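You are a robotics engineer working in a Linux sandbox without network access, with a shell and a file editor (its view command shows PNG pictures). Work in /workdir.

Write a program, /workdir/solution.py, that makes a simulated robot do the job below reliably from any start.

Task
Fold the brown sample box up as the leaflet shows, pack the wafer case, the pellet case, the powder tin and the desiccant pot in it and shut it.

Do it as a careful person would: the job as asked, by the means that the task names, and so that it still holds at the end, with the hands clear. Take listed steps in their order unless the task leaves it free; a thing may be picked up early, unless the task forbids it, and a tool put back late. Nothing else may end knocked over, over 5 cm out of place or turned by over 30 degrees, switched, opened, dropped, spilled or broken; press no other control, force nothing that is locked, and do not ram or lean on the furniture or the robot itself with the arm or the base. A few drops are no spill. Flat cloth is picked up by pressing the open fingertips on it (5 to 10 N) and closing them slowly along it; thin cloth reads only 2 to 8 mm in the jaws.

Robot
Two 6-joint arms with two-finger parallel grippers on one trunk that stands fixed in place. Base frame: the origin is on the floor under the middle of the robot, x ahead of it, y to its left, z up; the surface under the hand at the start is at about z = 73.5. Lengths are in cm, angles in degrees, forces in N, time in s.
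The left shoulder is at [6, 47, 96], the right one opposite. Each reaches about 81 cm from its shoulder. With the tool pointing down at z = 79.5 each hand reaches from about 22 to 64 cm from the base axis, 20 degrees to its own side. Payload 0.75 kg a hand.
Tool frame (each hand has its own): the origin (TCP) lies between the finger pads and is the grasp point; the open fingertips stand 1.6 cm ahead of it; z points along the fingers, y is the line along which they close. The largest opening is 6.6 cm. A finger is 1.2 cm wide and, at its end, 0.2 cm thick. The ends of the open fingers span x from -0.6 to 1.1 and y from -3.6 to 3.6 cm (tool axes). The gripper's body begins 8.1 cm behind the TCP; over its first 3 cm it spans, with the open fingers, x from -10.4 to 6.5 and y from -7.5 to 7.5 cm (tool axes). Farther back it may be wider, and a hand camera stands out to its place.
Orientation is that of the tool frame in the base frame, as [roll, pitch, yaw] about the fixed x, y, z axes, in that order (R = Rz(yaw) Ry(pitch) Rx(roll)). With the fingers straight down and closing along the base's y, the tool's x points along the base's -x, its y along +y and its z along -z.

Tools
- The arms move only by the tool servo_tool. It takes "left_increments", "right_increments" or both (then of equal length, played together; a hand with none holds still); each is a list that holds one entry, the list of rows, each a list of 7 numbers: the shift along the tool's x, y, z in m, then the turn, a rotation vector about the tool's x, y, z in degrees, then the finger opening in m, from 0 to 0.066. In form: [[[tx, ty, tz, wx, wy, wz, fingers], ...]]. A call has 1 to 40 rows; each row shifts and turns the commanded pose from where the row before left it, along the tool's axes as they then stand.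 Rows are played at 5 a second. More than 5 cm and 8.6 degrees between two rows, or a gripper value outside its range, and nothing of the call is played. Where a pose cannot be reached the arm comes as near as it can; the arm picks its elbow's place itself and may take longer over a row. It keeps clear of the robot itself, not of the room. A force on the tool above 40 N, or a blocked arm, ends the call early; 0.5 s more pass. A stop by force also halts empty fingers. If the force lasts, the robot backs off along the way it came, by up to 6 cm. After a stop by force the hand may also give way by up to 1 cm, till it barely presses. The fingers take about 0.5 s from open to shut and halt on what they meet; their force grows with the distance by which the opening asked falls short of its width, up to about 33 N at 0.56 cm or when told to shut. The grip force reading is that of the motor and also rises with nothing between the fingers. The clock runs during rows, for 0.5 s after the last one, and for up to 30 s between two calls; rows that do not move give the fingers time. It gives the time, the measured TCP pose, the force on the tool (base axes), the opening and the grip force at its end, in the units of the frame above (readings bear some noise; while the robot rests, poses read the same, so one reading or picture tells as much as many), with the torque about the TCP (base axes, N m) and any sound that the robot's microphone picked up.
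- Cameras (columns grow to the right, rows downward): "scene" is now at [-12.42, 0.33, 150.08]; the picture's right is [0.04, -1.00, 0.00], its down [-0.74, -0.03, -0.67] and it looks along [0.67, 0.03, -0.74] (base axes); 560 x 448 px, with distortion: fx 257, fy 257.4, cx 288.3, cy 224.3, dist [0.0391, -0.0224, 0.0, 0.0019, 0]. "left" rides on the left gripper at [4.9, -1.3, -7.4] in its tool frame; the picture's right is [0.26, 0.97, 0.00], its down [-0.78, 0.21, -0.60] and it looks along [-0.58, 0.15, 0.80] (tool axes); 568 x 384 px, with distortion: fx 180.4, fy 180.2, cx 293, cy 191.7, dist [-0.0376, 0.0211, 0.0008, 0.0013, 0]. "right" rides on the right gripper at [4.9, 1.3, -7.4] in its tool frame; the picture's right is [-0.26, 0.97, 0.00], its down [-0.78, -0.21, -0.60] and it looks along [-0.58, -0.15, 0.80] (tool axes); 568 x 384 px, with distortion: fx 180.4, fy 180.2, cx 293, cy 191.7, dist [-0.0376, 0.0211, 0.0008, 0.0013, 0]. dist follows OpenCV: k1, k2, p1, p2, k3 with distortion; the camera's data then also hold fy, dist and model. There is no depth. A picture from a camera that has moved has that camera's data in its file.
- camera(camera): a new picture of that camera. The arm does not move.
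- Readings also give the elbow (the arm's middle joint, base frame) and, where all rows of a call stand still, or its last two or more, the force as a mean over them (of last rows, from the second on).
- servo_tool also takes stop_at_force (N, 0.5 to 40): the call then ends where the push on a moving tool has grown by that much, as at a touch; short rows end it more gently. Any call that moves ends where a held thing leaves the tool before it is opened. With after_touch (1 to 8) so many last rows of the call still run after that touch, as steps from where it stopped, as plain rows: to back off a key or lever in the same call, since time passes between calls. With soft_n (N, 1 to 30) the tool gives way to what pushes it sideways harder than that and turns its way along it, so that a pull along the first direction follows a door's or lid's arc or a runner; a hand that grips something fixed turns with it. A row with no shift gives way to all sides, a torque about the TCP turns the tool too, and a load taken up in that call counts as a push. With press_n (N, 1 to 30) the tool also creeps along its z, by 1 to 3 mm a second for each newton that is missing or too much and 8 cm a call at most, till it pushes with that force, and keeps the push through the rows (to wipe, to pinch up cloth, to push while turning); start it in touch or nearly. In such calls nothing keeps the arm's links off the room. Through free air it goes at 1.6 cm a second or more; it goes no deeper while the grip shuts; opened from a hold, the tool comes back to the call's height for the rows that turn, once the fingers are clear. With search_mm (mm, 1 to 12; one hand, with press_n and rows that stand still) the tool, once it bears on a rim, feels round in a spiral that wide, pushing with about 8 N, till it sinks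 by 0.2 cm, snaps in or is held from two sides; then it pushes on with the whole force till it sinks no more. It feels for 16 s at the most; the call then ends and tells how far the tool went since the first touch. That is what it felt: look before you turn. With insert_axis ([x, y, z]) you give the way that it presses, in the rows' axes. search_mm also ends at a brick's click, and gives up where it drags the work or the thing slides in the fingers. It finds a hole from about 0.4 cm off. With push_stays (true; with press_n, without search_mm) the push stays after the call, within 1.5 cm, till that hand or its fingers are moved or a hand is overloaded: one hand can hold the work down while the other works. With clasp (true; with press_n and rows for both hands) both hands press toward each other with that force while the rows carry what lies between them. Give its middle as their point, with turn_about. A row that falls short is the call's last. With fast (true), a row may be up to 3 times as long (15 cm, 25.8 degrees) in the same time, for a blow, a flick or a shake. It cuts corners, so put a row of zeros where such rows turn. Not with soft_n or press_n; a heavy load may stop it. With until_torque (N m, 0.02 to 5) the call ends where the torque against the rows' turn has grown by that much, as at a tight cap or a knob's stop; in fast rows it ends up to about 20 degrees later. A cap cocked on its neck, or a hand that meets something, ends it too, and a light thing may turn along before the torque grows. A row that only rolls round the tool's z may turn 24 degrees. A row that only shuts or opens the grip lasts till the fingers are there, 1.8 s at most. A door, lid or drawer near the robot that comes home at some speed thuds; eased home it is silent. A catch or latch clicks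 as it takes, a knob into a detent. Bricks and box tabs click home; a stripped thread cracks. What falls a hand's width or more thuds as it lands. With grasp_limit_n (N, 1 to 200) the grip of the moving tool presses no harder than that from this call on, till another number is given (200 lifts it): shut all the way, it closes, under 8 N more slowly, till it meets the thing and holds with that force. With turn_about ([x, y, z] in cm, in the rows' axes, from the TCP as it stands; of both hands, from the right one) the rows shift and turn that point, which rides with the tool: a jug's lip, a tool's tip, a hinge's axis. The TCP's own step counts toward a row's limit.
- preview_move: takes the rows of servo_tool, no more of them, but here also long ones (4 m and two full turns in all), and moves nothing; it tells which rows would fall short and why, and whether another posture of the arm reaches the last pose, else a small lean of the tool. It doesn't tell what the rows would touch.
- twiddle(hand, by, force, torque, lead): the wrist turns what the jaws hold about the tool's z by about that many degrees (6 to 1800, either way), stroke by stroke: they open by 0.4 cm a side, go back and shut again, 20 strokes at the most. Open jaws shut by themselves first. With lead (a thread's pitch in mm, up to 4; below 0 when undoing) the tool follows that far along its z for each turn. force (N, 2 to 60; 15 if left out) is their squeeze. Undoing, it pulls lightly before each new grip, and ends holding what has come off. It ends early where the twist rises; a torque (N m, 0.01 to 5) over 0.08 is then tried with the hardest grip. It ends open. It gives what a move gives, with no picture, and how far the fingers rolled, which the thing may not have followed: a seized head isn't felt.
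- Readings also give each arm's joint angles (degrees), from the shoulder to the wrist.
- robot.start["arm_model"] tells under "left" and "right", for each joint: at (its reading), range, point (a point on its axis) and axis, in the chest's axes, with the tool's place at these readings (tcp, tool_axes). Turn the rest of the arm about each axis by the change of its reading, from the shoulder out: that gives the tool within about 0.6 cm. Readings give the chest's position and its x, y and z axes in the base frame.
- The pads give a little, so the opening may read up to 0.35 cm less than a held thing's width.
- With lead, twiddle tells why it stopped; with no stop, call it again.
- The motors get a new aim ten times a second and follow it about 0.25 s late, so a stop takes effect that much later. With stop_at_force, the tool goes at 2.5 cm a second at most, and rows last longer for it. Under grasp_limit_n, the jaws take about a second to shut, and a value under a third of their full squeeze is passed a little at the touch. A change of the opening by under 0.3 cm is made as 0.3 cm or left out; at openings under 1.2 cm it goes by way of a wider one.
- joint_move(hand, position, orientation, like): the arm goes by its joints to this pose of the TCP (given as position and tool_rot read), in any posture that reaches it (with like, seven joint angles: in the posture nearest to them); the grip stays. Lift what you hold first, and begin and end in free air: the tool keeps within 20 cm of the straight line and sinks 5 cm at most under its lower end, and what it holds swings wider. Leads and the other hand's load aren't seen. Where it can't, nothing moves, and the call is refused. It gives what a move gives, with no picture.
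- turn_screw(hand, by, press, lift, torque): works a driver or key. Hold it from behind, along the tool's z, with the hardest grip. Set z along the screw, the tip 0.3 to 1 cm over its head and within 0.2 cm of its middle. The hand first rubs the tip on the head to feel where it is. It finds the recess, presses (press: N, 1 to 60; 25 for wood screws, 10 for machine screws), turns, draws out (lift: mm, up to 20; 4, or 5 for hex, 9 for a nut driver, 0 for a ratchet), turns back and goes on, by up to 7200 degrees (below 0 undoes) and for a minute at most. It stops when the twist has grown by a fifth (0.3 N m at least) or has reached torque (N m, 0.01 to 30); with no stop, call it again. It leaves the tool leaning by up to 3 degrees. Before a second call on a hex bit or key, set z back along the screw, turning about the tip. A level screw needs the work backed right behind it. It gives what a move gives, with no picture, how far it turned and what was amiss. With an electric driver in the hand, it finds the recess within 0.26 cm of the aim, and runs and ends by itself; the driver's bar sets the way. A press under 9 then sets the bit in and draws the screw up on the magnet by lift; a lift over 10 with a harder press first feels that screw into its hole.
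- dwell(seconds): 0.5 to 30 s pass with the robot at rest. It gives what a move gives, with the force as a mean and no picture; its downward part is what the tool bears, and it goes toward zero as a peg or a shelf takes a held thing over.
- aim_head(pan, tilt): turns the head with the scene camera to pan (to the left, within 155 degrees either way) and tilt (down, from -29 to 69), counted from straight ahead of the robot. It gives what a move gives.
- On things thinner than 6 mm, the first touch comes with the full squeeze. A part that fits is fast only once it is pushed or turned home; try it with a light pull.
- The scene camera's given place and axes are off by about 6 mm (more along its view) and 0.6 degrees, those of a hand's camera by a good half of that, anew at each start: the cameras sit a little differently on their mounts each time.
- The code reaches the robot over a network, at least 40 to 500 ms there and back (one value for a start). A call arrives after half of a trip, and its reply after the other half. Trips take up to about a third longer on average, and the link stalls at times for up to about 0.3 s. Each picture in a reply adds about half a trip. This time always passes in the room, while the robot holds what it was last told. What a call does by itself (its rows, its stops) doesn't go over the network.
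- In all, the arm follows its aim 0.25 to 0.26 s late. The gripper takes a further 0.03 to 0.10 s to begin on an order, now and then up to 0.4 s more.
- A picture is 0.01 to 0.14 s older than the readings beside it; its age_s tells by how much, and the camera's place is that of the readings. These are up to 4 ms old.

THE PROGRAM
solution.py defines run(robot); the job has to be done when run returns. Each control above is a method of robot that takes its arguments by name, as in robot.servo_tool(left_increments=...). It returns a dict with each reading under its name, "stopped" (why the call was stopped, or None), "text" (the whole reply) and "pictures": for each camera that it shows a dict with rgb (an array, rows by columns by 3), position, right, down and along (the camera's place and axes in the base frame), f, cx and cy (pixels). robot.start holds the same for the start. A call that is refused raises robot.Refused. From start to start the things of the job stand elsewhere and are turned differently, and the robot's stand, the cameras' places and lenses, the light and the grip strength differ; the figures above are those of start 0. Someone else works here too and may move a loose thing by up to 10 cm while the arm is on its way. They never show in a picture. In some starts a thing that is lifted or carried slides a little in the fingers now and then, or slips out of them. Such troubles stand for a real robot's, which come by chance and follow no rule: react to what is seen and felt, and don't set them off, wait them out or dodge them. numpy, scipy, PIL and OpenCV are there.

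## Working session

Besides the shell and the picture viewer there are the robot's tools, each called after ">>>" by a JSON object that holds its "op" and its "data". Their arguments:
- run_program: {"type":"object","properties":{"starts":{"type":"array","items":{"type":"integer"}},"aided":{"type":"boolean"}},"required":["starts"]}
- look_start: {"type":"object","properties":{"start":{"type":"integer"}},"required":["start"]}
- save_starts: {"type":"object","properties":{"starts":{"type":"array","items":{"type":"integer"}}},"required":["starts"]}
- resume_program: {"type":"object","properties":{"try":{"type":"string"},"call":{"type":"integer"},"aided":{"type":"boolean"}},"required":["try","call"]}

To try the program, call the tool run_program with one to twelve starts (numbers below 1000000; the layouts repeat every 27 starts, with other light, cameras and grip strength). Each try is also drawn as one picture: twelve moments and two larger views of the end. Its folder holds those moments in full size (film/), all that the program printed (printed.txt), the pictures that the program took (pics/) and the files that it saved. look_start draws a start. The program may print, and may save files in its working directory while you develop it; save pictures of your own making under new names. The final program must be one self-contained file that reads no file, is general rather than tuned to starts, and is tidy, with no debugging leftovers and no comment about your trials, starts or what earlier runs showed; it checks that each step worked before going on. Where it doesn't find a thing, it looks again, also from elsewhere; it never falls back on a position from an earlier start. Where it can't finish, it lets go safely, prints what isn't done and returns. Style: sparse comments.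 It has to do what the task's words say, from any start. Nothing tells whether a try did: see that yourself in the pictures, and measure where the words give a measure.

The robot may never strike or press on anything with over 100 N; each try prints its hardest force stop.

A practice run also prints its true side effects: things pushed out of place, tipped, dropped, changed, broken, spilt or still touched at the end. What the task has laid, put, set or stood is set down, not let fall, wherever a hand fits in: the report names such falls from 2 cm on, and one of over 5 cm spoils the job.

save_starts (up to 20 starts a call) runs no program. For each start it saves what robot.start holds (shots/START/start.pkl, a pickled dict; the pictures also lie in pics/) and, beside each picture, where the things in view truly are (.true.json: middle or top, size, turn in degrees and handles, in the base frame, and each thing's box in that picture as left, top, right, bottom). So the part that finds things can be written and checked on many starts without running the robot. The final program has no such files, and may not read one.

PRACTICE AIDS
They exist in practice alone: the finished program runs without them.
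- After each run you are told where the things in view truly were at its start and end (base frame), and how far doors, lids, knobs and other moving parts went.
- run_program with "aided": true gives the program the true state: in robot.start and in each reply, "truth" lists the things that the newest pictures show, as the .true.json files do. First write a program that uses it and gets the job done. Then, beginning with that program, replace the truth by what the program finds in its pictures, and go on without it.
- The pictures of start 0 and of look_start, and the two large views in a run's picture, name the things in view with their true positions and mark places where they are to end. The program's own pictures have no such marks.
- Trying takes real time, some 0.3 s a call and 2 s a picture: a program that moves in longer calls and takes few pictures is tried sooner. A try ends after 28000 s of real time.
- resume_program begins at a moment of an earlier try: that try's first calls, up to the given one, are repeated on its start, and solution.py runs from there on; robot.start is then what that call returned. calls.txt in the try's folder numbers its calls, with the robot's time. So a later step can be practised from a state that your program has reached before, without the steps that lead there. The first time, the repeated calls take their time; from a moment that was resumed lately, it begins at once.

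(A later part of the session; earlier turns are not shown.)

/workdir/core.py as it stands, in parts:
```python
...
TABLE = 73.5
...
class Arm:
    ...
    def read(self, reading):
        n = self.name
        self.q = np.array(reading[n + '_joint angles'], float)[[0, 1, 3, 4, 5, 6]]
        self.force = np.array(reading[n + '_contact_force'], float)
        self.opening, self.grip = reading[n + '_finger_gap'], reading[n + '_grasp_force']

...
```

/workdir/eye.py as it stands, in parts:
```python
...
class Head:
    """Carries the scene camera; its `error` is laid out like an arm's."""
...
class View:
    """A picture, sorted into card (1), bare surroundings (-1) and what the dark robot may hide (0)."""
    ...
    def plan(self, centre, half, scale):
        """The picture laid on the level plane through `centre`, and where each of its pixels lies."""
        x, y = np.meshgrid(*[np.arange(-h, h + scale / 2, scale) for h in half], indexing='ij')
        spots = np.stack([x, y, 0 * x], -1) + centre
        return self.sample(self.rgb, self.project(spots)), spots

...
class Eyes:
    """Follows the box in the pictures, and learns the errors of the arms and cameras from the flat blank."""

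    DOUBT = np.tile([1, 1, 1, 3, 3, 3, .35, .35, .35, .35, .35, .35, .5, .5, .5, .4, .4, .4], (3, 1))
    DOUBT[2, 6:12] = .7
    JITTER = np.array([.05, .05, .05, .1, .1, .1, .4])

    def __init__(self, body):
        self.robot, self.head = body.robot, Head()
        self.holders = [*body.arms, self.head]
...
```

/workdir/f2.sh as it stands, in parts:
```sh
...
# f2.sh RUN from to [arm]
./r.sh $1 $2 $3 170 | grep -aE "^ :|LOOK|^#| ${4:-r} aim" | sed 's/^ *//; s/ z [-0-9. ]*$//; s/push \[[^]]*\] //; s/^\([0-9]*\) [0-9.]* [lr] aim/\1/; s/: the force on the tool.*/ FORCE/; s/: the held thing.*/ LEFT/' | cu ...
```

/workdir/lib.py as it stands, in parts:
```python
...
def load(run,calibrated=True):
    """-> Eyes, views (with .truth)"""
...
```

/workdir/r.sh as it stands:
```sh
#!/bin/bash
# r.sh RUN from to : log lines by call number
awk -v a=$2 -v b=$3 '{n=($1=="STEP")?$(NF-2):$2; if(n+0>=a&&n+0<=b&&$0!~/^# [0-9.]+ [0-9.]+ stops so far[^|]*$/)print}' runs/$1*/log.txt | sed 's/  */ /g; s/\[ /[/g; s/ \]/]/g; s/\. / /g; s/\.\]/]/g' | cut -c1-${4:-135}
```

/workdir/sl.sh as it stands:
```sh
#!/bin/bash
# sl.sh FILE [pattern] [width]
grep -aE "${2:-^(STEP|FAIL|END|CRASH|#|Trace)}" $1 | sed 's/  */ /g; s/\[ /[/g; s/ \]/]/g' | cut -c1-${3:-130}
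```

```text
truly, parts that move: brown sample box left front ear turns from 90 (shut) to 0 (open) degrees: -0 at the start, -29.4 to 154.5 on the way, 90 at the end; brown sample box front wall turns from 90 (shut) to 0 (open) degrees: -0 at the start, -0.2 to 91.3 on the way, 89.4 at the end; brown sample box wall top turns from 90 (shut) to 0 (open) degrees: -0 at the start, -0 to 90.4 on the way, 90.4 at the end; brown sample box left side turns from 90 (shut) to 0 (open) degrees: 0 at the start, 0 to 148.3 on the way, 89.7 at the end; brown sample box inner wall turns from 90 (shut) to 0 (open) degrees: 0 at the start, 0 to 110 on the way, 89.2 at the end; brown sample box lid turns from 90 (shut) to 0 (open) degrees: 0 at the start, -0.2 to 95.1 on the way, 95.1 at the end; brown sample box lid flap turns from 90 (shut) to 0 (open) degrees: 0 at the start, 0 to 108.6 on the way, 84 at the end; brown sample box right lid wing turns from 90 (shut) to 0 (open) degrees: 0 at the start, 0 to 172 on the way, 90.7 at the end
The box is folded, packed and shut.

start 154: the program ran to its end; ended at 880 s after 426 calls; force stops 0; side effects: none; picture: runs/051_start154/film.png
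truly, at the start (base frame, cm): brown sample box middle [47.5, -5.6, 73.6], turned 14.0 degrees; wafer case middle [40.9, 39.3, 74.4], turned -68.0 degrees; brown sample box inside top [47.4, -5.4, 73.8], turned 14.0 degrees; pellet case middle [38.2, 28.7, 74.4], turned 19.0 degrees; powder tin middle [45.5, -31.6, 74.5], turned -165.0 degrees; desiccant pot middle [53.9, -35.7, 74.5], turned -153.0 degrees; brown sample box left side middle [37.2, -8.2, 73.6], turned to 0.0 degrees (shut 90.0, open 0.0); brown sample box left front ear middle [39.7, -18.1, 73.6], turned to -0.0 degrees (shut 90.0, open 0.0); brown sample box left back ear middle [34.8, 1.6, 73.6], turned to 0.0 degrees (shut 90.0, open 0.0); brown sample box left lid wing middle [33.4, 11.4, 73.6], turned to 0.0 degrees (shut 90.0, open 0.0); brown sample box front wall middle [49.9, -15.4, 73.6], turned to -0.0 degrees (shut 90.0, open 0.0); brown sample box wall top middle [50.6, -18.0, 73.6], turned to -0.0 degrees (shut 90.0, open 0.0); brown sample box back wall middle [45.0, 4.2, 73.6], turned to -0.0 degrees (shut 90.0, open 0.0); brown sample box inner wall middle [51.2, -20.7, 73.6], turned to 0.0 degrees (shut 90.0, open 0.0); brown sample box lid middle [42.7, 13.4, 73.6], turned to 0.0 degrees (shut 90.0, open 0.0); brown sample box lid flap middle [40.5, 22.3, 73.6], turned to 0.0 degrees (shut 90.0, open 0.0)
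truly, at the end (base frame, cm): brown sample box middle [42.1, -5.1, 73.6], turned -1.0 degrees; brown sample box inside top [42.1, -4.9, 73.8], turned -1.0 degrees; column lid middle [61.1, 59.5, 74.5], turned 180.0 degrees; brown sample box wall top middle [42.1, -12.5, 78.4], turned to 91.5 degrees (shut 90.0, open 0.0); brown sample box front wall middle [42.1, -12.8, 76.1], turned to 89.4 degrees (shut 90.0, open 0.0); brown sample box inner wall middle [42.1, -12.1, 76.1], turned to 88.1 degrees (shut 90.0, open 0.0); relief valve middle [68.0, 51.5, 75.5], turned 180.0 degrees; brown sample box lid flap middle [42.1, -11.6, 76.3], turned to 86.0 degrees (shut 90.0, open 0.0); brass nut middle [64.0, 67.0, 74.3], turned 180.0 degrees
truly, parts that move: brown sample box left side turns from 90 (shut) to 0 (open) degrees: 0 at the start, 0 to 148.5 on the way, 89.5 at the end; brown sample box left front ear turns from 90 (shut) to 0 (open) degrees: -0 at the start, -30.5 to 154.5 on the way, 90 at the end; brown sample box left back ear turns from 90 (shut) to 0 (open) degrees: 0 at the start, -30.4 to 167.1 on the way, 89.4 at the end; brown sample box left lid wing turns from 90 (shut) to 0 (open) degrees: 0 at the start, 0 to 172 on the way, 90 at the end; brown sample box front wall turns from 90 (shut) to 0 (open) degrees: -0 at the start, -0.2 to 90.9 on the way, 89.4 at the end; brown sample box wall top turns from 90 (shut) to 0 (open) degrees: -0 at the start, -0 to 91.5 on the way, 91.5 at the end; brown sample box back wall turns from 90 (shut) to 0 (open) degrees: -0 at the start, -0.2 to 90.5 on the way, 87.4 at the end; brown sample box inner wall turns from 90 (shut) to 0 (open) degrees: 0 at the start, 0 to 109.6 on the way, 88.1 at the end
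Trying again: the fingers missed the pellet case
The box is folded, packed and shut.

start 155: the program ran to its end; ended at 899 s after 447 calls; force stops 0; side effects: none; picture: runs/051_start155/film.png
truly, at the start (base frame, cm): brown sample box middle [43.1, 2.6, 73.6], turned 11.0 degrees; wafer case middle [60.3, 48.7, 74.4], turned -110.0 degrees; brown sample box inside top [43.1, 2.8, 73.8], turned 11.0 degrees; pellet case middle [35.7, 38.7, 74.4], turned -85.0 degrees; powder tin middle [50.2, -32.6, 74.5], turned 85.0 degrees; desiccant pot middle [57.5, -20.0, 74.5], turned 102.0 degrees; brown sample box left front ear middle [34.6, -9.4, 73.6], turned to -0.0 degrees (shut 90.0, open 0.0); brown sample box lid middle [39.5, 21.9, 73.6], turned to 0.0 degrees (shut 90.0, open 0.0); brown sample box back wall middle [41.2, 12.5, 73.6], turned to -0.0 degrees (shut 90.0, open 0.0); brown sample box left lid wing middle [30.1, 20.5, 73.6], turned to 0.0 degrees (shut 90.0, open 0.0); brown sample box left back ear middle [30.9, 10.5, 73.6], turned to 0.0 degrees (shut 90.0, open 0.0); brown sample box wall top middle [45.4, -10.0, 73.6], turned to -0.0 degrees (shut 90.0, open 0.0); brown sample box front wall middle [44.9, -7.3, 73.6], turned to -0.0 degrees (shut 90.0, open 0.0); brown sample box inner wall middle [45.9, -12.6, 73.6], turned to 0.0 degrees (shut 90.0, open 0.0); brown sample box left side middle [32.7, 0.7, 73.6], turned to -0.0 degrees (shut 90.0, open 0.0); brown sample box lid flap middle [37.8, 30.9, 73.6], turned to 0.0 degrees (shut 90.0, open 0.0)
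truly, at the end (base frame, cm): brown sample box middle [42.2, -5.0, 73.6], turned 0.0 degrees; brown sample box inside top [42.2, -4.8, 73.8], turned 0.0 degrees; column lid middle [56.1, 69.5, 74.5], turned 180.0 degrees; brown sample box wall top middle [42.2, -12.3, 78.5], turned to 90.4 degrees (shut 90.0, open 0.0); relief valve middle [63.0, 61.5, 75.5], turned 180.0 degrees; brown sample box front wall middle [42.2, -12.7, 76.1], turned to 89.4 degrees (shut 90.0, open 0.0); brown sample box inner wall middle [42.2, -12.0, 76.1], turned to 89.6 degrees (shut 90.0, open 0.0); brown sample box lid flap middle [42.2, -11.5, 76.4], turned to 85.9 degrees (shut 90.0, open 0.0)
truly, parts that move: brown sample box left front ear turns from 90 (shut) to 0 (open) degrees: -0 at the start, -31.4 to 155.3 on the way, 89.6 at the end; brown sample box lid turns from 90 (shut) to 0 (open) degrees: 0 at the start, -0.2 to 93 on the way, 92.9 at the end; brown sample box back wall turns from 90 (shut) to 0 (open) degrees: -0 at the start, -0.1 to 90.5 on the way, 87.4 at the end; brown sample box left lid wing turns from 90 (shut) to 0 (open) degrees: 0 at the start, 0 to 172 on the way, 90.1 at the end; brown sample box left back ear turns from 90 (shut) to 0 (open) degrees: 0 at the start, -31.3 to 167 on the way, 89.4 at the end; brown sample box wall top turns from 90 (shut) to 0 (open) degrees: -0 at the start, -0 to 90.4 on the way, 90.4 at the end; brown sample box front wall turns from 90 (shut) to 0 (open) degrees: -0 at the start, -0.2 to 90.9 on the way, 89.4 at the end; brown sample box inner wall turns from 90 (shut) to 0 (open) degrees: 0 at the start, 0 to 107.7 on the way, 89.6 at the end
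The box is folded, packed and shut.

start 156: the program ran to its end; ended at 806 s after 409 calls; force stops 0; side effects: none; picture: runs/051_start156/film.png
truly, at the start (base frame, cm): brown sample box middle [42.6, 3.5, 73.6], turned 30.0 degrees; wafer case middle [62.8, 38.9, 74.4], turned -120.0 degrees; brown sample box inside top [42.5, 3.7, 73.8], turned 30.0 degrees; pellet case middle [56.6, 27.8, 74.4], turned -98.0 degrees; powder tin middle [44.8, -35.1, 74.5], turned 71.0 degrees; desiccant pot middle [34.2, -23.3, 74.5], turned 77.0 degrees; brown sample box right lid wing middle [40.7, 25.5, 73.6], turned to 0.0 degrees (shut 90.0, open 0.0); brown sample box left front ear middle [38.7, -10.7, 73.6], turned to -0.0 degrees (shut 90.0, open 0.0); brown sample box right back ear middle [46.6, 17.5, 73.6], turned to 0.0 degrees (shut 90.0, open 0.0); brown sample box lid middle [32.7, 20.4, 73.6], turned to -0.0 degrees (shut 90.0, open 0.0); brown sample box lid flap middle [28.0, 28.3, 73.6], turned to 0.0 degrees (shut 90.0, open 0.0); brown sample box inner wall middle [50.4, -9.9, 73.6], turned to 0.0 degrees (shut 90.0, open 0.0); brown sample box wall top middle [49.1, -7.5, 73.6], turned to -0.0 degrees (shut 90.0, open 0.0); brown sample box back wall middle [37.5, 12.2, 73.6], turned to -0.0 degrees (shut 90.0, open 0.0); brown sample box front wall middle [47.7, -5.2, 73.6], turned to -0.0 degrees (shut 90.0, open 0.0); brown sample box left side middle [33.5, -1.8, 73.6], turned to 0.0 degrees (shut 90.0, open 0.0)
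truly, at the end (base frame, cm): brown sample box middle [43.3, -5.2, 73.6], turned -2.0 degrees; brown sample box inside top [43.3, -5.0, 73.8], turned -2.0 degrees; column lid middle [56.1, 69.5, 74.5], turned 180.0 degrees; relief valve middle [63.0, 61.5, 75.5], turned 180.0 degrees; brown sample box wall top middle [43.0, -12.5, 78.5], turned to 87.4 degrees (shut 90.0, open 0.0); brown sample box front wall middle [43.0, -12.8, 76.1], turned to 89.5 degrees (shut 90.0, open 0.0); brown sample box inner wall middle [43.0, -12.2, 76.1], turned to 93.1 degrees (shut 90.0, open 0.0)
truly, parts that move: brown sample box right lid wing turns from 90 (shut) to 0 (open) degrees: 0 at the start, 0 to 172 on the way, 90.2 at the end; brown sample box left front ear turns from 90 (shut) to 0 (open) degrees: -0 at the start, -29 to 156.2 on the way, 89.6 at the end; brown sample box right back ear turns from 90 (shut) to 0 (open) degrees: 0 at the start, -22.9 to 166.3 on the way, 89.5 at the end; brown sample box lid turns from 90 (shut) to 0 (open) degrees: -0 at the start, -0.3 to 94 on the way, 93.9 at the end; brown sample box lid flap turns from 90 (shut) to 0 (open) degrees: 0 at the start, 0 to 115.3 on the way, 84.3 at the end; brown sample box inner wall turns from 90 (shut) to 0 (open) degrees: 0 at the start, 0 to 109.9 on the way, 93.1 at the end; brown sample box wall top turns from 90 (shut) to 0 (open) degrees: -0 at the start, -0 to 87.5 on the way, 87.4 at the end; brown sample box back wall turns from 90 (shut) to 0 (open) degrees: -0 at the start, -0.2 to 90.5 on the way, 87.5 at the end
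The box is folded, packed and shut.

start 157: the program ran to its end; ended at 768 s after 411 calls; force stops 0; side effects: none; picture: runs/051_start157/film.png
truly, at the start (base frame, cm): brown sample box middle [42.0, -1.3, 73.6], turned -13.0 degrees; wafer case middle [48.8, 37.3, 74.4], turned -80.0 degrees; brown sample box inside top [42.1, -1.2, 73.8], turned -13.0 degrees; pellet case middle [40.6, 36.9, 74.4], turned 86.0 degrees; powder tin middle [69.5, -28.3, 74.5], turned 79.0 degrees; desiccant pot middle [41.4, -30.6, 74.5], turned -6.0 degrees; brown sample box inner wall middle [38.5, -16.4, 73.6], turned to 0.0 degrees (shut 90.0, open 0.0); brown sample box wall top middle [39.1, -13.8, 73.6], turned to -0.0 degrees (shut 90.0, open 0.0); brown sample box front wall middle [39.7, -11.2, 73.6], turned to -0.0 degrees (shut 90.0, open 0.0); brown sample box left back ear middle [34.0, 10.8, 73.6], turned to 0.0 degrees (shut 90.0, open 0.0); brown sample box left lid wing middle [37.3, 20.2, 73.6], turned to 0.0 degrees (shut 90.0, open 0.0); brown sample box left front ear middle [29.4, -8.9, 73.6], turned to -0.0 degrees (shut 90.0, open 0.0); brown sample box right front ear middle [49.9, -13.7, 73.6], turned to -0.0 degrees (shut 90.0, open 0.0); brown sample box left side middle [31.7, 1.1, 73.6], turned to -0.0 degrees (shut 90.0, open 0.0); brown sample box back wall middle [44.3, 8.5, 73.6], turned to -0.0 degrees (shut 90.0, open 0.0); brown sample box lid middle [46.5, 17.8, 73.6], turned to 0.0 degrees (shut 90.0, open 0.0)
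truly, at the end (base frame, cm): brown sample box middle [42.3, -4.8, 73.6], turned -2.0 degrees; brown sample box inside top [42.4, -4.7, 73.8], turned -2.0 degrees; column lid middle [56.1, 69.5, 74.5], turned 180.0 degrees; relief valve middle [63.0, 61.5, 75.5], turned 180.0 degrees; brown sample box wall top middle [42.1, -12.2, 78.4], turned to 92.7 degrees (shut 90.0, open 0.0); brown sample box front wall middle [42.1, -12.5, 76.1], turned to 89.4 degrees (shut 90.0, open 0.0); brown sample box inner wall middle [42.1, -11.8, 76.1], turned to 86.9 degrees (shut 90.0, open 0.0); brown sample box lid flap middle [42.2, -11.4, 76.1], turned to 85.2 degrees (shut 90.0, open 0.0)
truly, parts that move: brown sample box inner wall turns from 90 (shut) to 0 (open) degrees: 0 at the start, 0 to 110.2 on the way, 86.9 at the end; brown sample box wall top turns from 90 (shut) to 0 (open) degrees: -0 at the start, -0 to 92.7 on the way, 92.7 at the end; brown sample box front wall turns from 90 (shut) to 0 (open) degrees: -0 at the start, -0.2 to 90.9 on the way, 89.4 at the end; brown sample box left back ear turns from 90 (shut) to 0 (open) degrees: 0 at the start, -28.1 to 166.7 on the way, 89.4 at the end; brown sample box left lid wing turns from 90 (shut) to 0 (open) degrees: 0 at the start, 0 to 172 on the way, 89.6 at the end; brown sample box left front ear turns from 90 (shut) to 0 (open) degrees: -0 at the start, -28.2 to 153.7 on the way, 90 at the end; brown sample box right front ear turns from 90 (shut) to 0 (open) degrees: -0 at the start, -22.1 to 155.2 on the way, 89.6 at the end; brown sample box left side turns from 90 (shut) to 0 (open) degrees: -0 at the start, -0 to 147.8 on the way, 90.1 at the end
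The box is folded, packed and shut.

start 158: the program ran to its end; ended at 959 s after 413 calls; force stops 1, the hardest at 40 N; side effects: none; picture: runs/051_start158/film.png
truly, at the start (base frame, cm): brown sample box middle [45.5, -1.0, 73.6], turned 0.0 degrees; wafer case middle [44.1, 40.0, 74.4], turned 31.0 degrees; brown sample box inside top [45.5, -0.9, 73.8], turned 0.0 degrees; pellet case middle [54.7, 34.2, 74.4], turned 41.0 degrees; powder tin middle [68.0, -25.1, 74.5], turned -76.0 degrees; desiccant pot middle [51.2, -26.5, 74.5], turned 132.0 degrees; brown sample box left back ear middle [34.9, 8.9, 73.6], turned to 0.0 degrees (shut 90.0, open 0.0); brown sample box left lid wing middle [35.9, 18.9, 73.6], turned to 0.0 degrees (shut 90.0, open 0.0); brown sample box left front ear middle [35.0, -11.3, 73.6], turned to -0.0 degrees (shut 90.0, open 0.0); brown sample box back wall middle [45.5, 9.0, 73.6], turned to -0.0 degrees (shut 90.0, open 0.0); brown sample box left side middle [35.0, -1.1, 73.6], turned to -0.0 degrees (shut 90.0, open 0.0); brown sample box lid middle [45.5, 18.6, 73.6], turned to 0.0 degrees (shut 90.0, open 0.0); brown sample box wall top middle [45.6, -13.9, 73.6], turned to -0.0 degrees (shut 90.0, open 0.0); brown sample box inner wall middle [45.6, -16.5, 73.6], turned to 0.0 degrees (shut 90.0, open 0.0); brown sample box front wall middle [45.6, -11.1, 73.6], turned to -0.0 degrees (shut 90.0, open 0.0); brown sample box lid flap middle [45.4, 27.7, 73.6], turned to 0.0 degrees (shut 90.0, open 0.0)
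truly, at the end (base frame, cm): brown sample box middle [43.0, -4.9, 73.6], turned 0.0 degrees; brown sample box inside top [43.0, -4.7, 73.8], turned 0.0 degrees; brown sample box wall top middle [43.1, -12.2, 78.5], turned to 90.5 degrees (shut 90.0, open 0.0); brown sample box front wall middle [43.1, -12.6, 76.1], turned to 89.4 degrees (shut 90.0, open 0.0); brown sample box inner wall middle [43.1, -11.8, 76.1], turned to 88.6 degrees (shut 90.0, open 0.0); brown sample box lid flap middle [43.1, -11.4, 76.4], turned to 86.7 degrees (shut 90.0, open 0.0); column lid middle [61.1, 69.5, 74.5], turned 180.0 degrees; relief valve middle [68.0, 61.5, 75.5], turned 180.0 degrees
truly, parts that move: brown sample box left back ear turns from 90 (shut) to 0 (open) degrees: 0 at the start, -28.4 to 171.2 on the way, 89.4 at the end; brown sample box left lid wing turns from 90 (shut) to 0 (open) degrees: 0 at the start, 0 to 172 on the way, 91.3 at the end; brown sample box left front ear turns from 90 (shut) to 0 (open) degrees: -0 at the start, -28.4 to 152.9 on the way, 90 at the end; brown sample box back wall turns from 90 (shut) to 0 (open) degrees: -0 at the start, -0.2 to 90.5 on the way, 87.4 at the end; brown sample box left side turns from 90 (shut) to 0 (open) degrees: -0 at the start, -0 to 148 on the way, 89.4 at the end; brown sample box lid turns from 90 (shut) to 0 (open) degrees: 0 at the start, -0.4 to 92.9 on the way, 92.9 at the end; brown sample box wall top turns from 90 (shut) to 0 (open) degrees: -0 at the start, -0 to 92.6 on the way, 90.5 at the end; brown sample box inner wall turns from 90 (shut) to 0 (open) degrees: 0 at the start, 0 to 109.8 on the way, 88.6 at the end
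Trying again: stopped in row 4 (right hand): the force on the tool passed its limit at 40 N (the readings are from after the stop); the commanded pose is now the measured one
The box is folded, packed and shut.
```

```bash
cd /workdir; for d in runs/051_*; do echo "== ${d#runs/051_} $(./sl.sh $d/log.txt '^(FAIL|CRASH)' 60 | tr '\n' ';') clicks: $(grep -a 'heard' $d/log.txt | sed 's/^# \([0-9]*\) [0-9.]* /\1 /; s/heard: //' | cut -c1-50 | tr '\n' ';')"; grep -a ^END $d/log.txt | sed 's/  */ /g; s/\[ /[/g; s/ \]/]/g; s/.*fW=[0-9]*//'; done
```

```text
== start135  clicks: 175 click, click;
 pel[2.9 -2.3 1.2] des[2.7 3.7 1.3] waf[-3.2 -2.2 1.2] pow[-3.3 3.7 1.3]
== start139 FAIL pinch_up check; clicks: 218 click, click;
 pel[3.4 3.5 1.2] des[3.5 -2.7 1.3] waf[-2.5 3.6 1.2] pow[-2.5 -2.5 1.3]
== start142 FAIL pinch_up check;FAIL pinch_up check;FAIL pack the fingers missed the desiccant pot; clicks: 185 click, click;
 pel[2.7 4.1 1.2] des[3. -2.8 1.3] waf[-3.3 3.7 1.2] pow[-3.1 -2.4 1.3]
== start147 FAIL pinch_up check;FAIL pinch_up check;FAIL shut_lid the box is not where it was; clicks: 165 click, click;
 pel[2.6 4.9 1.2] des[2.7 0.5 1.3] waf[-3.5 5. 1.2] pow[-3.2 -0.3 1.3]
== start151 FAIL pinch_up check;FAIL pinch_up check;FAIL pinch_up check; clicks: 204 click, click;
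 pel[2.7 3.7 1.2] des[2.4 -2. 1.3] waf[-3.3 3.9 1.2] pow[-3.5 -2.3 1.3]
== start152 FAIL pinch_up check;FAIL pinch_up check;FAIL pinch_up check;FAIL pinch_up check;FAIL pack the fingers missed the desiccant pot; clicks: 207 click, click;
 pel[2.5 3.8 1.2] des[2.5 -2.3 1.3] waf[-3.5 3.5 1.2] pow[-3.6 -2.4 1.3]
== start153 FAIL pinch_up check;FAIL pinch_up check;FAIL pinch_up check;FAIL fold_side check;FAIL pinch_up check;FAIL pinch_up check;FAIL pinch_up check;FAIL pinch_up check;FAIL fold_wing check; clicks: 265 click, click;
 pel[3.2 4.3 1.2] des[2.6 -2.1 1.3] waf[-2.7 3.8 1.2] pow[-3.1 -2.1 1.3]
== start154 FAIL park the fingers missed the pellet case;FAIL make_room the fingers missed the pellet case;FAIL pinch_up check;FAIL pinch_up check; clicks: 200 click, click;
 pel[2.3 3.6 1.2] des[2.8 -2.2 1.3] waf[-3.5 3.7 1.2] pow[-3.2 -2.5 1.3]
== start155 FAIL pinch_up check;FAIL pinch_up check;FAIL pinch_up check;FAIL pinch_up check; clicks: 188 click, click;
 pel[2.8 3.7 1.2] des[3.1 -2.2 1.3] waf[-3.3 3.8 1.2] pow[-3.2 -2.2 1.3]
== start156 FAIL pinch_up check;FAIL pinch_up check;FAIL pinch_up check; clicks: 191 click, click;
 pel[3.5 3.3 1.2] des[3.5 -2.4 1.3] waf[-2.5 3.6 1.2] pow[-2.6 -2.2 1.3]
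== start157 FAIL pinch_up check;FAIL pinch_up check;FAIL pinch_up check;FAIL pack check; clicks: 175 click, click;
 pel[3.1 3.1 1.2] des[3. -2.6 1.3] waf[-2.8 3.9 1.2] pow[-3.3 -2.2 1.3]
== start158 FAIL pinch_up check;FAIL fold_side stopped in row 4 (right hand): the force on t;FAIL pinch_up check; clicks: 204 click, click;
 pel[2.9 4.2 1.2] des[3.6 -1.8 1.3] waf[-2.9 3.8 1.2] pow[-2.6 -1.9 1.3]
```

```bash
cd /workdir && n=$(grep -a 'STEP raise_back' runs/051_start147/log.txt | head -1 | awk '{print $4}'); ./r.sh 051_start147 $((n+9)) 400 150 | sed 's/push \[[^]]*\] //; s/ z [-0-9. ]*$//' | head -50
```

```text
  346 659.2 r aim [-0 -7.17 3.6] err [-0.17 -0.5 -0.49] F [-2 -1 -3] gap 2.57 0.0
  347 661.2 l aim [-1.4 30 12] err [-0.22 0.06 -0.34] F [1 0 3] gap 6.61 0.0
  347 661.2 r aim [-3.16 -12 12] err [0.04 -0.38 -0.44] F [6 4 -2] gap 2.57 0.0
LOOK 350 3 0.92 [42.6 -4.4 2.3] d [0.3 -0.1 0.3] back=34/9 lid=6/5 nFE=84/90 fFE=82/90
STEP shut_lid call 350 t 661.2
  351 665.2 r aim [-0 -6.5 5.1] err [0.14 -0.44 -0.11] F [-0 -3 22] gap 0.0 20.8
  352 672.4 l aim [-2 0.25 12.37] err [-0.47 -0.3 -0.35] F [1 -1 4] gap 0.0 18.9
 : 352 lid=48
  353 675.1 r aim [1.5 -5.95 15.56] err [0.33 -1.04 -0.27] F [-9 -8 2] gap 6.61 0.1
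 : 353 lid=42
  354 676.1 l aim [-2 -0.66 11.01] err [0.01 0.37 -0.82] F [-5 7 3] gap 0.0 19.0
 : 354 nBE=90
  355 678.1 r aim [1.5 -6.41 9.93] err [-0.24 -0.22 -0.5] F [1 2 4] gap 6.61 0.1
 : 355 back=51 lid=24 flap=78 nBE=87
  356 681.6 l aim [1.5 8.1 3.6] err [-0.26 0.02 -0.45] F [-6 4 2] gap 0.0 18.7
  357 683.8 r aim [1.5 -5.03 11.05] err [-0.03 -0.67 -0.79] F [-9 -9 -1] gap 4.3 0.1
 : 357 back=44 lid=20 flap=55
  358 686.0 l aim [1.5 8.1 3.6] err [-0.31 -0.21 -0.32] F [-4 4 3] gap 0.0 19.1
  358 686.0 r aim [1.5 -4.04 9.71] err [-0.62 0.06 -1] F [9 6 -2] gap 3.31 0.0
  359 688.3 r aim [1.5 -4.84 6.04] err [-0.55 0.02 -0.85] F [2 2 2] gap 3.31 0.0
  360 690.3 r aim [1.5 -5.88 6.46] err [-0.32 -0.56 -1.07] F [-8 -7 2] gap 4.21 0.1
  361 692.1 r aim [1.5 -5.59 5.04] err [-0.43 -0.9 -1.79] F [-6 -5 2] gap 3.4 0.1
  362 693.9 l aim [0 16 11] err [-0.21 0.04 -0.65] F [6 -4 -4] gap 0.0 19.2
  362 693.9 r aim [-0 -10 13] err [-0.08 -0.39 -0.85] F [8 7 -2] gap 3.4 0.0
  363 695.5 l aim [-1.41 30 12] err [-0.25 -0.05 -0.23] F [6 -3 -4] gap 0.0 19.8
  363 695.5 r aim [-3.13 -12 12] err [-0.05 -0.27 -0.56] F [6 3 -3] gap 3.4 0.0
LOOK 366 3 0.26 [42.6 -4.4 2.3] d [-3.6 12.3 -10.7] back=90/44 lid=90/20 flap=85/55 nFE=84/90 fFE=82/90
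STEP regroup call 366 t 695.5
  367 698.6 l aim [-1.41 32.62 18.49] err [-0.12 0.04 -0.28] F [0 -1 -5] gap 1.49 0.0
  367 698.6 r aim [-3.13 -14.62 18.49] err [-0.16 -0.35 -0.71] F [-0 0 -4] gap 4.91 0.1
STEP make_room call 367 t 698.6
  368 701.3 l aim [-8.53 51.77 22.5] err [-0.23 -0.16 0.02] F [5 0 -0] gap 6.57 0.1
  368 701.3 r aim [-12.37 -42.16 22.5] err [-0.05 -0.24 -0.01] F [6 1 -0] gap 6.61 0.1
LOOK 369 1 0.20 [42.6 -4.4 2.3] d [-3.6 12.3 -10.7] back=90/44 lid=90/20 flap=85/55 nFE=84/90 fFE=82/90
LOOK 369 1 0.93 [46.6 -16.6 12.7] d [0.4 0.1 -0.3] back=44/44 lid=20/20 flap=85/55 nFE=84/90 fFE=82/90
  370 705.4 l aim [0.01 30 12] err [-0.21 0.03 -0.29] F [-5 4 2] gap 6.57 0.1
  370 705.4 r aim [-5 -12 12] err [0.02 -0.32 -0.29] F [-7 -2 1] gap 6.61 0.2
LOOK 373 3 0.95 [46.6 -16.8 12.8] d [0.4 -0.1 -0.2] back=44/44 lid=20/20 flap=85/55 nFE=84/90 fFE=82/90
STEP shut_lid call 373 t 705.4
  374 709.6 r aim [0 -6.5 5.1] err [-0.01 -0.3 -0.26] F [1 -1 21] gap 0.0 20.2
  375 716.6 l aim [-2 0.25 12.37] err [-0.43 -0.03 -0.94] F [8 -9 -2] gap 0.0 20.2
 : 375 back=90 lid=49
  376 719.4 r aim [1.5 -5.95 15.56] err [-0.1 -0.29 -0.6] F [-9 -4 -1] gap 6.59 0.1
 : 376 nBE=90 fBE=90
  377 720.4 l aim [-2 -0.66 11.01] err [-0.24 0.1 -0.88] F [-8 11 3] gap 0.0 20.3
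 : 377 lid=56
  378 722.4 r aim [1.5 -6.41 9.93] err [-0.21 -0.06 -0.6] F [2 1 3] gap 6.59 0.3
 : 378 lid=63
  379 725.9 l aim [1.5 8.1 3.6] err [-0.32 0.14 -0.5] F [-7 9 4] gap 0.0 20.4
  380 727.9 r aim [1.5 -5.03 11.05] err [-0.14 -0.78 -0.63] F [-9 -6 1] gap 4.28 0.1
```

View /workdir/runs/051_start147/film.png

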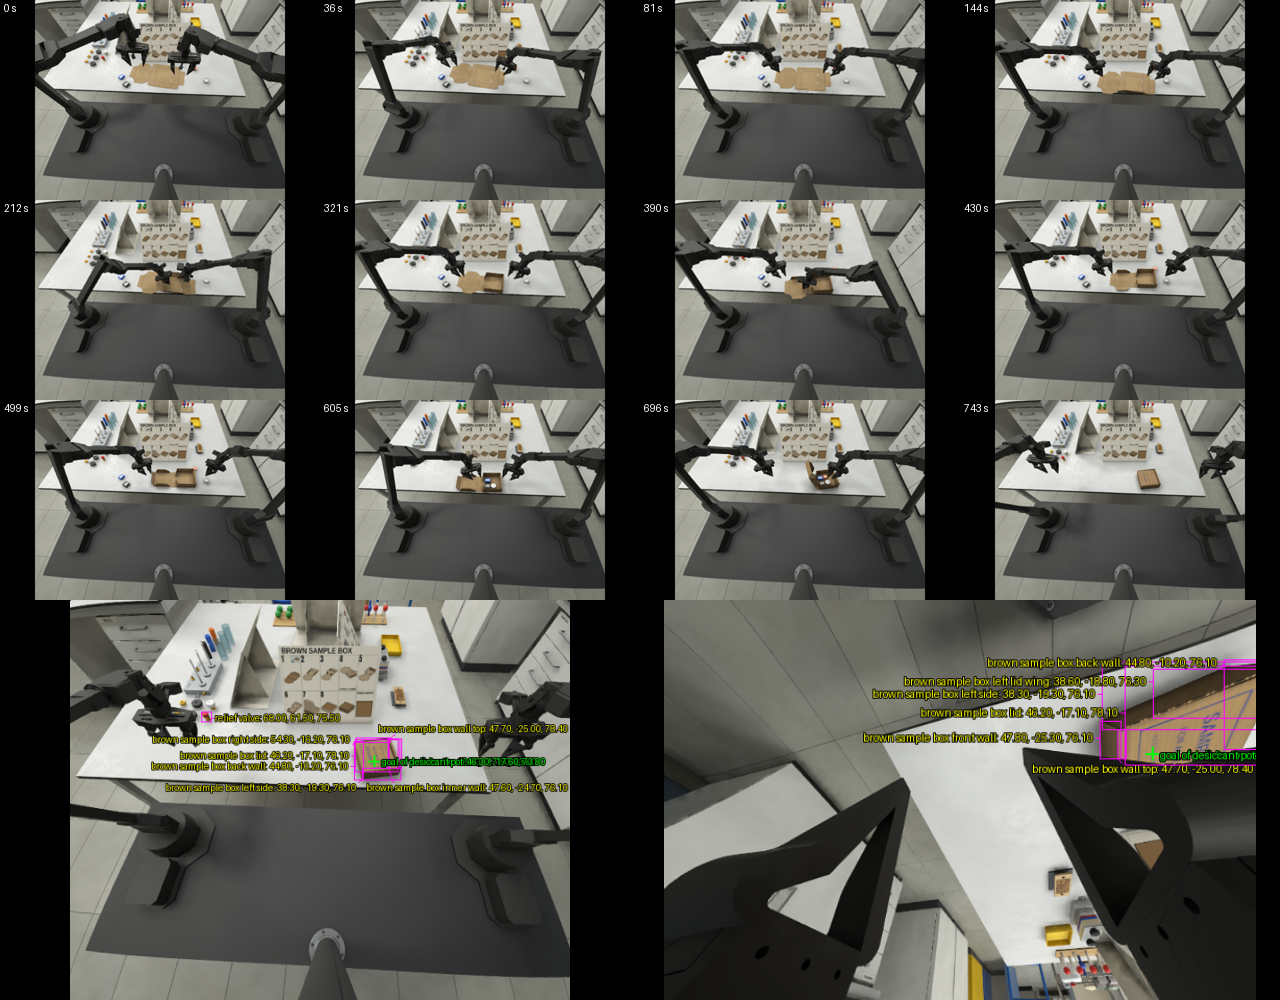

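```bash
cd /workdir && n=$(grep -a 'FORCE\|force on the tool' runs/051_start158/log.txt | head -1 | awk '{print $2}'); ./r.sh 051_start158 $((n-7)) $((n+3)) 150 | sed 's/ z [-0-9. ]*$//' | cut -c1-140| head -30; echo; ./sl.sh runs/051_start153/log.txt '^(STEP (pinch|fold)|FAIL)' 40 | tr '\n' ';' | sed 's/STEP //g; s/ t [0-9.]*//g; s/FAIL pinch_up check/X/g'
```

```text
  96 191.6 l aim [-4.19 24 12] err [-0.32 0.2 -0.33] push [0 0 0] F [0 -1 -2] gap 0.0 17.5
  96 191.6 r aim [-1.21 -12 12] err [0.23 0.38 0.29] push [0 0 0] F [6 4 -2] gap 6.41 0.0
LOOK 99 3 0.93 [41.8 -5.9 -5.1] d [-0.4 -0.2 -1.1] fS=10/12 fFE=0/0 fBE=0/0
  100 197.2 r aim [11.95 -4.5 7] err [-0.4 -0.16 -0.76] push [0 0 0] F [-11 -5 2] gap 6.41 0.0
  101 202.0 l aim [-2 5 0.35] err [0.02 -0.12 -0.12] push [0 0 -18] F [-1 1 24] gap 0.0 17.3
  102 204.0 r aim [12.22 -4.5 1.92] err [0.27 0.29 1.19] push [0 0 0] F [-26 -13 10] gap 4.01 0.1
# 103 205.5 stopped in row 4 (right hand): the force on the tool passed its limit at 40 N (the readings are from after the stop); the comman
# 103 forces [array([0., 1., 25]), array([-26., -13., 10])] -> [array([-2., 0., 4]), array([6., 3., 0])]
  103 205.5 r aim [8.08 -4.5 3.72] err [4.84 0.44 -0.08] push [-3 0 2] F [6 3 0] gap 4.01 0.1
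STEP regroup call 103 t 205.5
# 104 forces [array([-2., 0., 4]), array([6., 3., 0])] -> [array([7., -6., -4]), array([3., 1., -4])]
  104 208.4 l aim [-2.05 8.88 5.92] err [-0.25 0.11 -0.6] push [0 0 0] F [7 -6 -4] gap 1.46 0.1
  104 208.4 r aim [15.02 -7.48 9.38] err [-0.23 -0.15 -0.99] push [0 0 0] F [3 1 -4] gap 5.53 0.0
STEP make_room call 104 t 208.4
  105 212.6 l aim [-14.49 51.83 22.5] err [-0.26 0.07 0.14] push [0 0 0] F [5 -0 0] gap 6.6 0.0
  105 212.6 r aim [-6.09 -41.8 22.5] err [-0.24 -0.03 0.07] push [0 0 0] F [4 0 -0] gap 6.6 0.0

fold_side -1 call 52;pinch_up 9 37 call 58;X;pinch_up 7 37 call 71;X;pinch_up 11 37 call 84;X;FAIL fold_side check;fold_side -1 call 97;pinch_up 9 37 call 103;fold_side 1 call 130;pinch_up 9 37 call 136;X;pinch_up 7 37 call 151;fold_ears back call 179;fold_ears front call 189;pinch_up 9 42 call 201;fold_wing 1 call 271;pinch_up 9 37 call 289;X;pinch_up 7 37 call 301;X;pinch_up 11 37 call 316;X;FAIL fold_wing check;fold_wing 1 call 330;pinch_up 9 37 call 336;fold_wing -1 call 363;pinch_up 9 37 call 369;fold_lid_flap call 396;pinch_up 9 37 call 396;
```

```bash
cd /workdir && cat > ps.py <<'EOF'
import sys,glob,re,collections
T=collections.defaultdict(list)
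for f in sorted(sum((glob.glob('runs/%s*/log.txt'%a) for a in sys.argv[1:]),[])):
    st=None; c=collections.OrderedDict()
    for l in open(f,errors='ignore'):
        w=l.split()
        if w and w[0]=='STEP':
            if w[1] in('fold_side','fold_wing'): st=w[1][5:]+w[2]
            elif w[1] in('lock_front','fold_lid_flap'): st=w[1][-5:]
            elif w[1]=='pinch_up': c[st]=c.get(st,0)+1
    for k,v in c.items(): T[k].append(v)
for k,v in T.items(): print('%8s'%k,*v)
EOF
python3 ps.py 045 051
```

```text
  side-1 2 1 1 1 1 1 2 1 1 1 1 2 1 2 2 1 1 1 4 2 2 2 1 1
   side1 1 2 4 1 3 7 1 1 1 1 1 1 1 1 1 1 3 3 2 1 1 1 1 1
   front 1 1 1 1 1 1 1 1 2 1 1 1 1 1 1 1 1 1 1 1 1 1 1 1
   wing1 1 1 1 3 2 1 4 3 1 2 1 1 1 1 1 3 4 1 3 1 1 1
  wing-1 2 1 1 1 3 2 1 1 1 1 1 1 1 1 2 1 1 2 2 1 2 1
   _flap 2 1 1 1 1 1 1 1 1 1 1 1 1 1 1 1 1 1 1 1 1 1
```

```bash
cd /workdir && ./r.sh 051_start158 30 135 110 | grep -aE "STEP|find|FIND|LOOK" | cut -c1-90 | head -40; ls runs/051_start158/pics | sed -n 30,48p | tr '\n' ' '
```

```text
LOOK 30 1 0.89 [45.9 -0.5 0.6] d [0.4 0.5 0.6]
STEP make_room call 30 t 39.6
LOOK 32 1 0.88 [45.2 -1.3 -0.7] d [-0.3 -0.3 -0.7]
 find 32 pel 0.74 [54.6 33.8] d [-0.1 -0.4 0.9]
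 find 32 des 0.77 [50.4 -26.6] d [-0.8 -0.1 1]
 find 32 waf 0.75 [44.2 39.6] d [0.1 -0.4 0.9]
 find 32 pow 0.70 [67.2 -25.4] d [-0.8 -0.3 1]
FIND 34 des 0.95 [50.3 -26.9] d [-0.9 -0.4 1]
STEP park desiccant pot call 34 t 49.6
LOOK 40 1 0.88 [45.2 -1.3 -0.6] d [-0.3 -0.3 -0.6]
 find 40 pel 0.73 [54.6 33.8] d [-0.1 -0.4 0.9]
 find 40 des 0.81 [47.6 -34.2] d [-0.8 -0.1 1]
 find 40 waf 0.75 [44.2 39.6] d [0.1 -0.4 0.9]
 find 40 pow 0.69 [67.2 -25.4] d [-0.8 -0.3 1]
LOOK 44 3 0.93 [45.2 -1.3 -0.8] d [-0.3 -0.3 -0.8]
STEP fold_side -1 call 44 t 71.0
LOOK 50 3 0.95 [47.9 -2.8 -0.5] d [-0.4 -0.2 -0.5] nS=0/0 nFE=0/0 nBE=0/0
STEP pinch_up 9 37 call 50 t 83.1
LOOK 66 3 0.94 [48.5 -2.7 0] d [-0.3 -0.3 -1] nS=14/16 nFE=0/0 nBE=0/0
LOOK 77 3 0.95 [48.6 -2.8 0] d [-0.4 -0.3 -1] nS=77/77 nFE=-20/-20 nBE=-21/-20
STEP fold_side 1 call 77 t 146.5
LOOK 83 3 0.93 [42.2 -6.1 -4.7] d [-0.4 -0.2 -0.7] fS=0/0 fFE=0/0 fBE=0/0
STEP pinch_up 9 37 call 83 t 158.8
LOOK 99 3 0.93 [41.8 -5.9 -5.1] d [-0.4 -0.2 -1.1] fS=10/12 fFE=0/0 fBE=0/0
STEP regroup call 103 t 205.5
STEP make_room call 104 t 208.4
LOOK 108 1 0.86 [41.7 -5.4 -5.4] d [-0.4 -0.2 -0.4] fS=11/12 fFE=-5/0 fBE=0/0
 find 108 pel 0.73 [54.6 33.8] d [-0.1 -0.4 0.9]
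 find 108 des 0.81 [47.6 -34.2] d [-0.8 -0.1 1]
 find 108 waf 0.74 [44.2 39.6] d [0.1 -0.4 0.9]
 find 108 pow 0.70 [67.2 -25.6] d [-0.8 -0.5 1]
LOOK 112 3 0.92 [41.7 -5.4 -5.6] d [-0.4 -0.2 -0.6] fS=11/12 fFE=-1/0 fBE=0/0
STEP fold_side 1 call 112 t 221.7
LOOK 124 3 0.92 [40.1 -6.1 -15] d [-0.4 -0.1 -1] fS=36/40 fFE=-0/0 fBE=0/0
STEP fold_side 1 call 124 t 252.9
LOOK 130 3 0.92 [41.5 -6 -7] d [-0.4 -0.1 -1] fS=37/40 fFE=-1/0 fBE=0/0
024_left.png 025_right.json 025_right.png 028_left.json 028_left.png 029_right.json 029_right.png 031_left.json 031_left.png 032_right.json 032_right.png 035_scene.json 035_scene.png 037_scene.json 037_scene.png 040_right.json 040_right.png 048_scene.json 048_scene.png 
```

```bash
cd /workdir && ./r.sh 051_start158 113 140 150 | grep -av " l aim" | sed 's/ z [-0-9. ]*$//; s/push \[[^]]*\] //' | cut -c1-110| head -34; ls runs/051_start158/film; python3 - <<'EOF'
import cv2,glob
f=sorted(glob.glob('/workdir/runs/051_start158/pics/*scene.png'))
print(f[6:12])
im=cv2.imread(f[7]); im=cv2.resize(im[20:240,130:470],None,fx=2.5,fy=2.5,interpolation=cv2.INTER_CUBIC); cv2.imwrite('/workdir/v/a.png',im)
EOF
```

```text
  113 227.4 r aim [11.95 -4.5 7] err [-0.41 -0.08 -0.79] F [-12 -6 2] gap 6.6 0.1
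  115 234.1 r aim [12.2 -4.5 1.95] err [0.65 0.48 1.48] F [-12 -7 9] gap 4.0 0.1
  116 238.0 r aim [8.08 -4.5 3.72] err [0.85 -1.95 -1.82] F [15 3 -4] gap 4.17 4.0
 : 116 fS=33
  117 242.1 r aim [2.8 -4.5 2.27] err [1.15 -2.34 -1.96] F [17 -3 17] gap 4.22 4.8
 : 117 fS=73
  118 245.0 r aim [8.23 -4.5 8.63] err [-0.93 -0.71 -2.55] F [2 -0 -4] gap 4.0 0.1
 : 118 fS=40
  119 248.6 r aim [-0.53 -12 12] err [-0.53 -0.69 -1.67] F [6 4 -2] gap 4.0 0.2
  120 251.8 r aim [-0.53 -12 12] err [-0.56 -0.73 -1.62] F [6 4 -3] gap 4.0 0.1
LOOK 124 3 0.92 [40.1 -6.1 -15] d [-0.4 -0.1 -1] fS=36/40 fFE=-0/0 fBE=0/0
STEP fold_side 1 call 124 t 252.9
  125 259.2 r aim [4 -10.5 0.35] err [-0.16 -0.18 -0.29] F [0 -1 10] gap 0.0 17.5
  126 263.0 r aim [7.17 -9.35 0.06] err [-0.32 0.05 -0.03] F [-10 -5 12] gap 0.0 17.6
  127 265.5 r aim [-0.45 -12 12] err [-0.04 -0.13 -0.33] F [7 4 -2] gap 0.0 17.6
LOOK 130 3 0.92 [41.5 -6 -7] d [-0.4 -0.1 -1] fS=37/40 fFE=-1/0 fBE=0/0
  131 271.0 r aim [11.95 -4.5 7] err [-0.26 -0.08 -0.68] F [-10 -5 2] gap 0.0 17.3
  133 277.7 r aim [11.31 -4.5 2.54] err [-0.07 -0.23 -0.64] F [-11 -6 3] gap 4.0 0.0
  134 281.4 r aim [8.08 -4.5 3.72] err [-0.45 0.1 -0.46] F [13 5 -6] gap 4.05 0.7
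 : 134 fS=70
  135 285.4 r aim [2.8 -4.5 2.27] err [0.4 -0.21 0.11] F [12 2 16] gap 4.11 2.2
 : 135 fS=144 fFE=-18 fBE=-18
  136 288.4 r aim [8.23 -4.5 8.63] err [-0.27 0.1 -0.41] F [1 1 -4] gap 4.0 0.1
 : 136 fS=76 fFE=-8 fBE=-8
  137 291.9 r aim [0 -12 12] err [-0.05 -0.14 -0.02] F [7 4 -3] gap 4.0 0.1
  138 295.0 r aim [0 -12 12] err [-0.05 -0.15 0.01] F [6 3 -3] gap 4.0 0.0
00_0s.png
01_65s.png
02_107s.png
03_193s.png
04_267s.png
05_413s.png
06_485s.png
07_586s.png
08_691s.png
09_822s.png
10_895s.png
11_959s.png
['/workdir/runs/051_start158/pics/060_scene.png', '/workdir/runs/051_start158/pics/081_scene.png', '/workdir/runs/051_start158/pics/095_scene.png', '/workdir/runs/051_start158/pics/102_scene.png', '/workdir/runs/051_start158/pics/121_scene.png', '/workdir/runs/051_start158/pics/132_scene.png']
```

View /workdir/v/a.png

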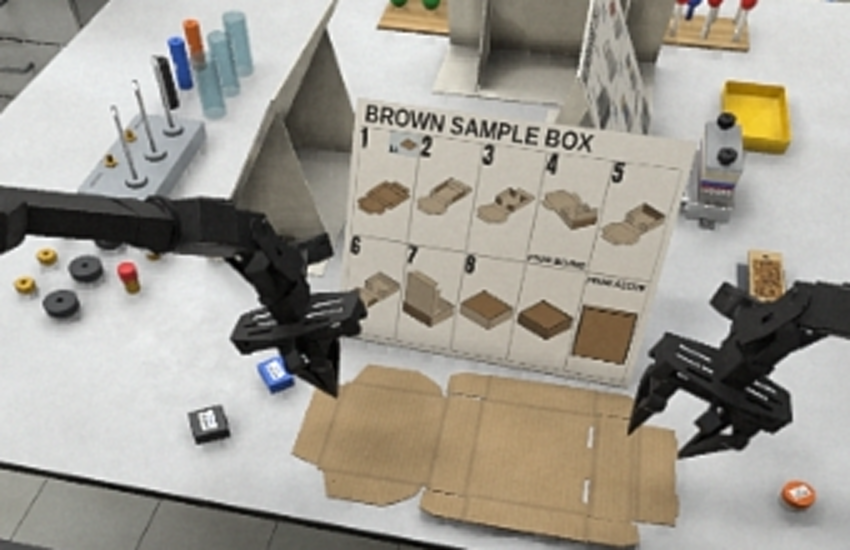

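```bash
cd /workdir && ls shots | tr '\n' ' '; python3 - <<'EOF'
import json,glob,pickle,numpy as np,cv2
f=glob.glob('shots/23/pics/*scene.true.json') or glob.glob('shots/23/**/*.true.json',recursive=True)
print(f); t=json.load(open(f[0])); t=t if isinstance(t,list) else list(t.values())[0]
print([x['name'] for x in t if 'box' not in x['name']])
exec(open('core.py').read()+open('geo.py').read()+open('eye.py').read())
T=[]
for s in range(27):
    st=pickle.load(open('shots/%d/start.pkl'%s,'rb'))
    v=View(st['pictures']['scene'],Head())
    im,sp=v.plan([62,0,TABLE],(14,42),.25)
    im=np.clip(im[::-1,::-1,::-1]*230,0,255).astype(np.uint8).copy()
    for x in 60,65,70: cv2.line(im,(0,int((76-x)*4)),(336,int((76-x)*4)),(0,0,255) if x==65 else (255,0,0),1)
    cv2.putText(im,str(s),(2,108),0,.6,(0,120,0),2); T.append(im)
T.append(T[0]*0)
cv2.imwrite('v/a.png',np.vstack([np.hstack(T[i:i+4]) for i in range(0,28,4)]))
EOF
```

```text
0 1 10 11 12 13 14 15 16 17 18 19 2 20 21 22 23 24 25 26 3 4 5 6 7 8 9 ['shots/23/pics/000_scene.true.json']Traceback (most recent call last):
  File "<stdin>", line 4, in <module>
TypeError: 'float' object is not iterable
```

View /workdir/v/a.png

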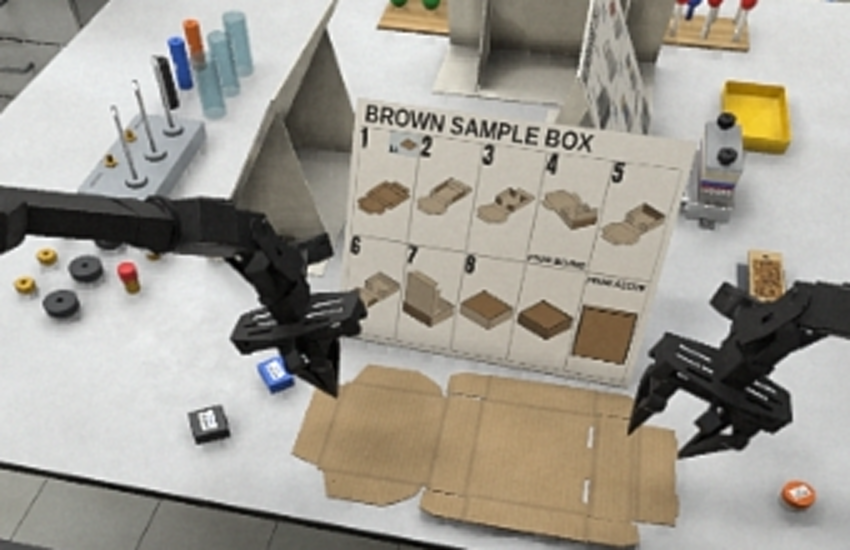

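```bash
cd /workdir && python3 - <<'EOF'
import json,glob,pickle,numpy as np,cv2
t=json.load(open('shots/23/pics/000_scene.true.json')); t=[v for v in t.values() if isinstance(v,list)][0]
print([x['name'] for x in t if 'box' not in x['name']])
exec(open('core.py').read()+open('geo.py').read()+open('eye.py').read())
from PIL import Image
best={}
for d in sorted(glob.glob('runs/0[3-5]*')):
    f=sorted(glob.glob(d+'/pics/*scene.png'))
    if len(f)>20: best[int(d.split('start')[1])%27]=f[1]
T=[]
for s in range(27):
    if s in best:
        c=json.load(open(best[s][:-4]+'.json')); c={k:np.array(v) if isinstance(v,list) else v for k,v in c.items()}; c['rgb']=np.array(Image.open(best[s]).convert('RGB'))
    else: c=pickle.load(open('shots/%d/start.pkl'%s,'rb'))['pictures']['scene']
    v=View(c,Head())
    im,sp=v.plan([64,0,TABLE],(12,38),.25)
    im=np.clip(im[::-1,::-1,::-1]*230,0,255).astype(np.uint8).copy()
    for x in 60,65,70:
        for c0 in range(0,305,12): cv2.line(im,(c0,int((76-x)*4)),(c0+3,int((76-x)*4)),(0,0,255) if x==65 else (255,0,0),1)
    cv2.putText(im,str(s),(2,92),0,.6,(0,120,0),2); T.append(im)
T.append(T[0]*0)
cv2.imwrite('v/a.png',np.vstack([np.hstack(T[i:i+4]) for i in range(0,28,4)]))
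EOF
```

```text
['wafer case', 'pellet case', 'powder tin', 'desiccant pot']
```

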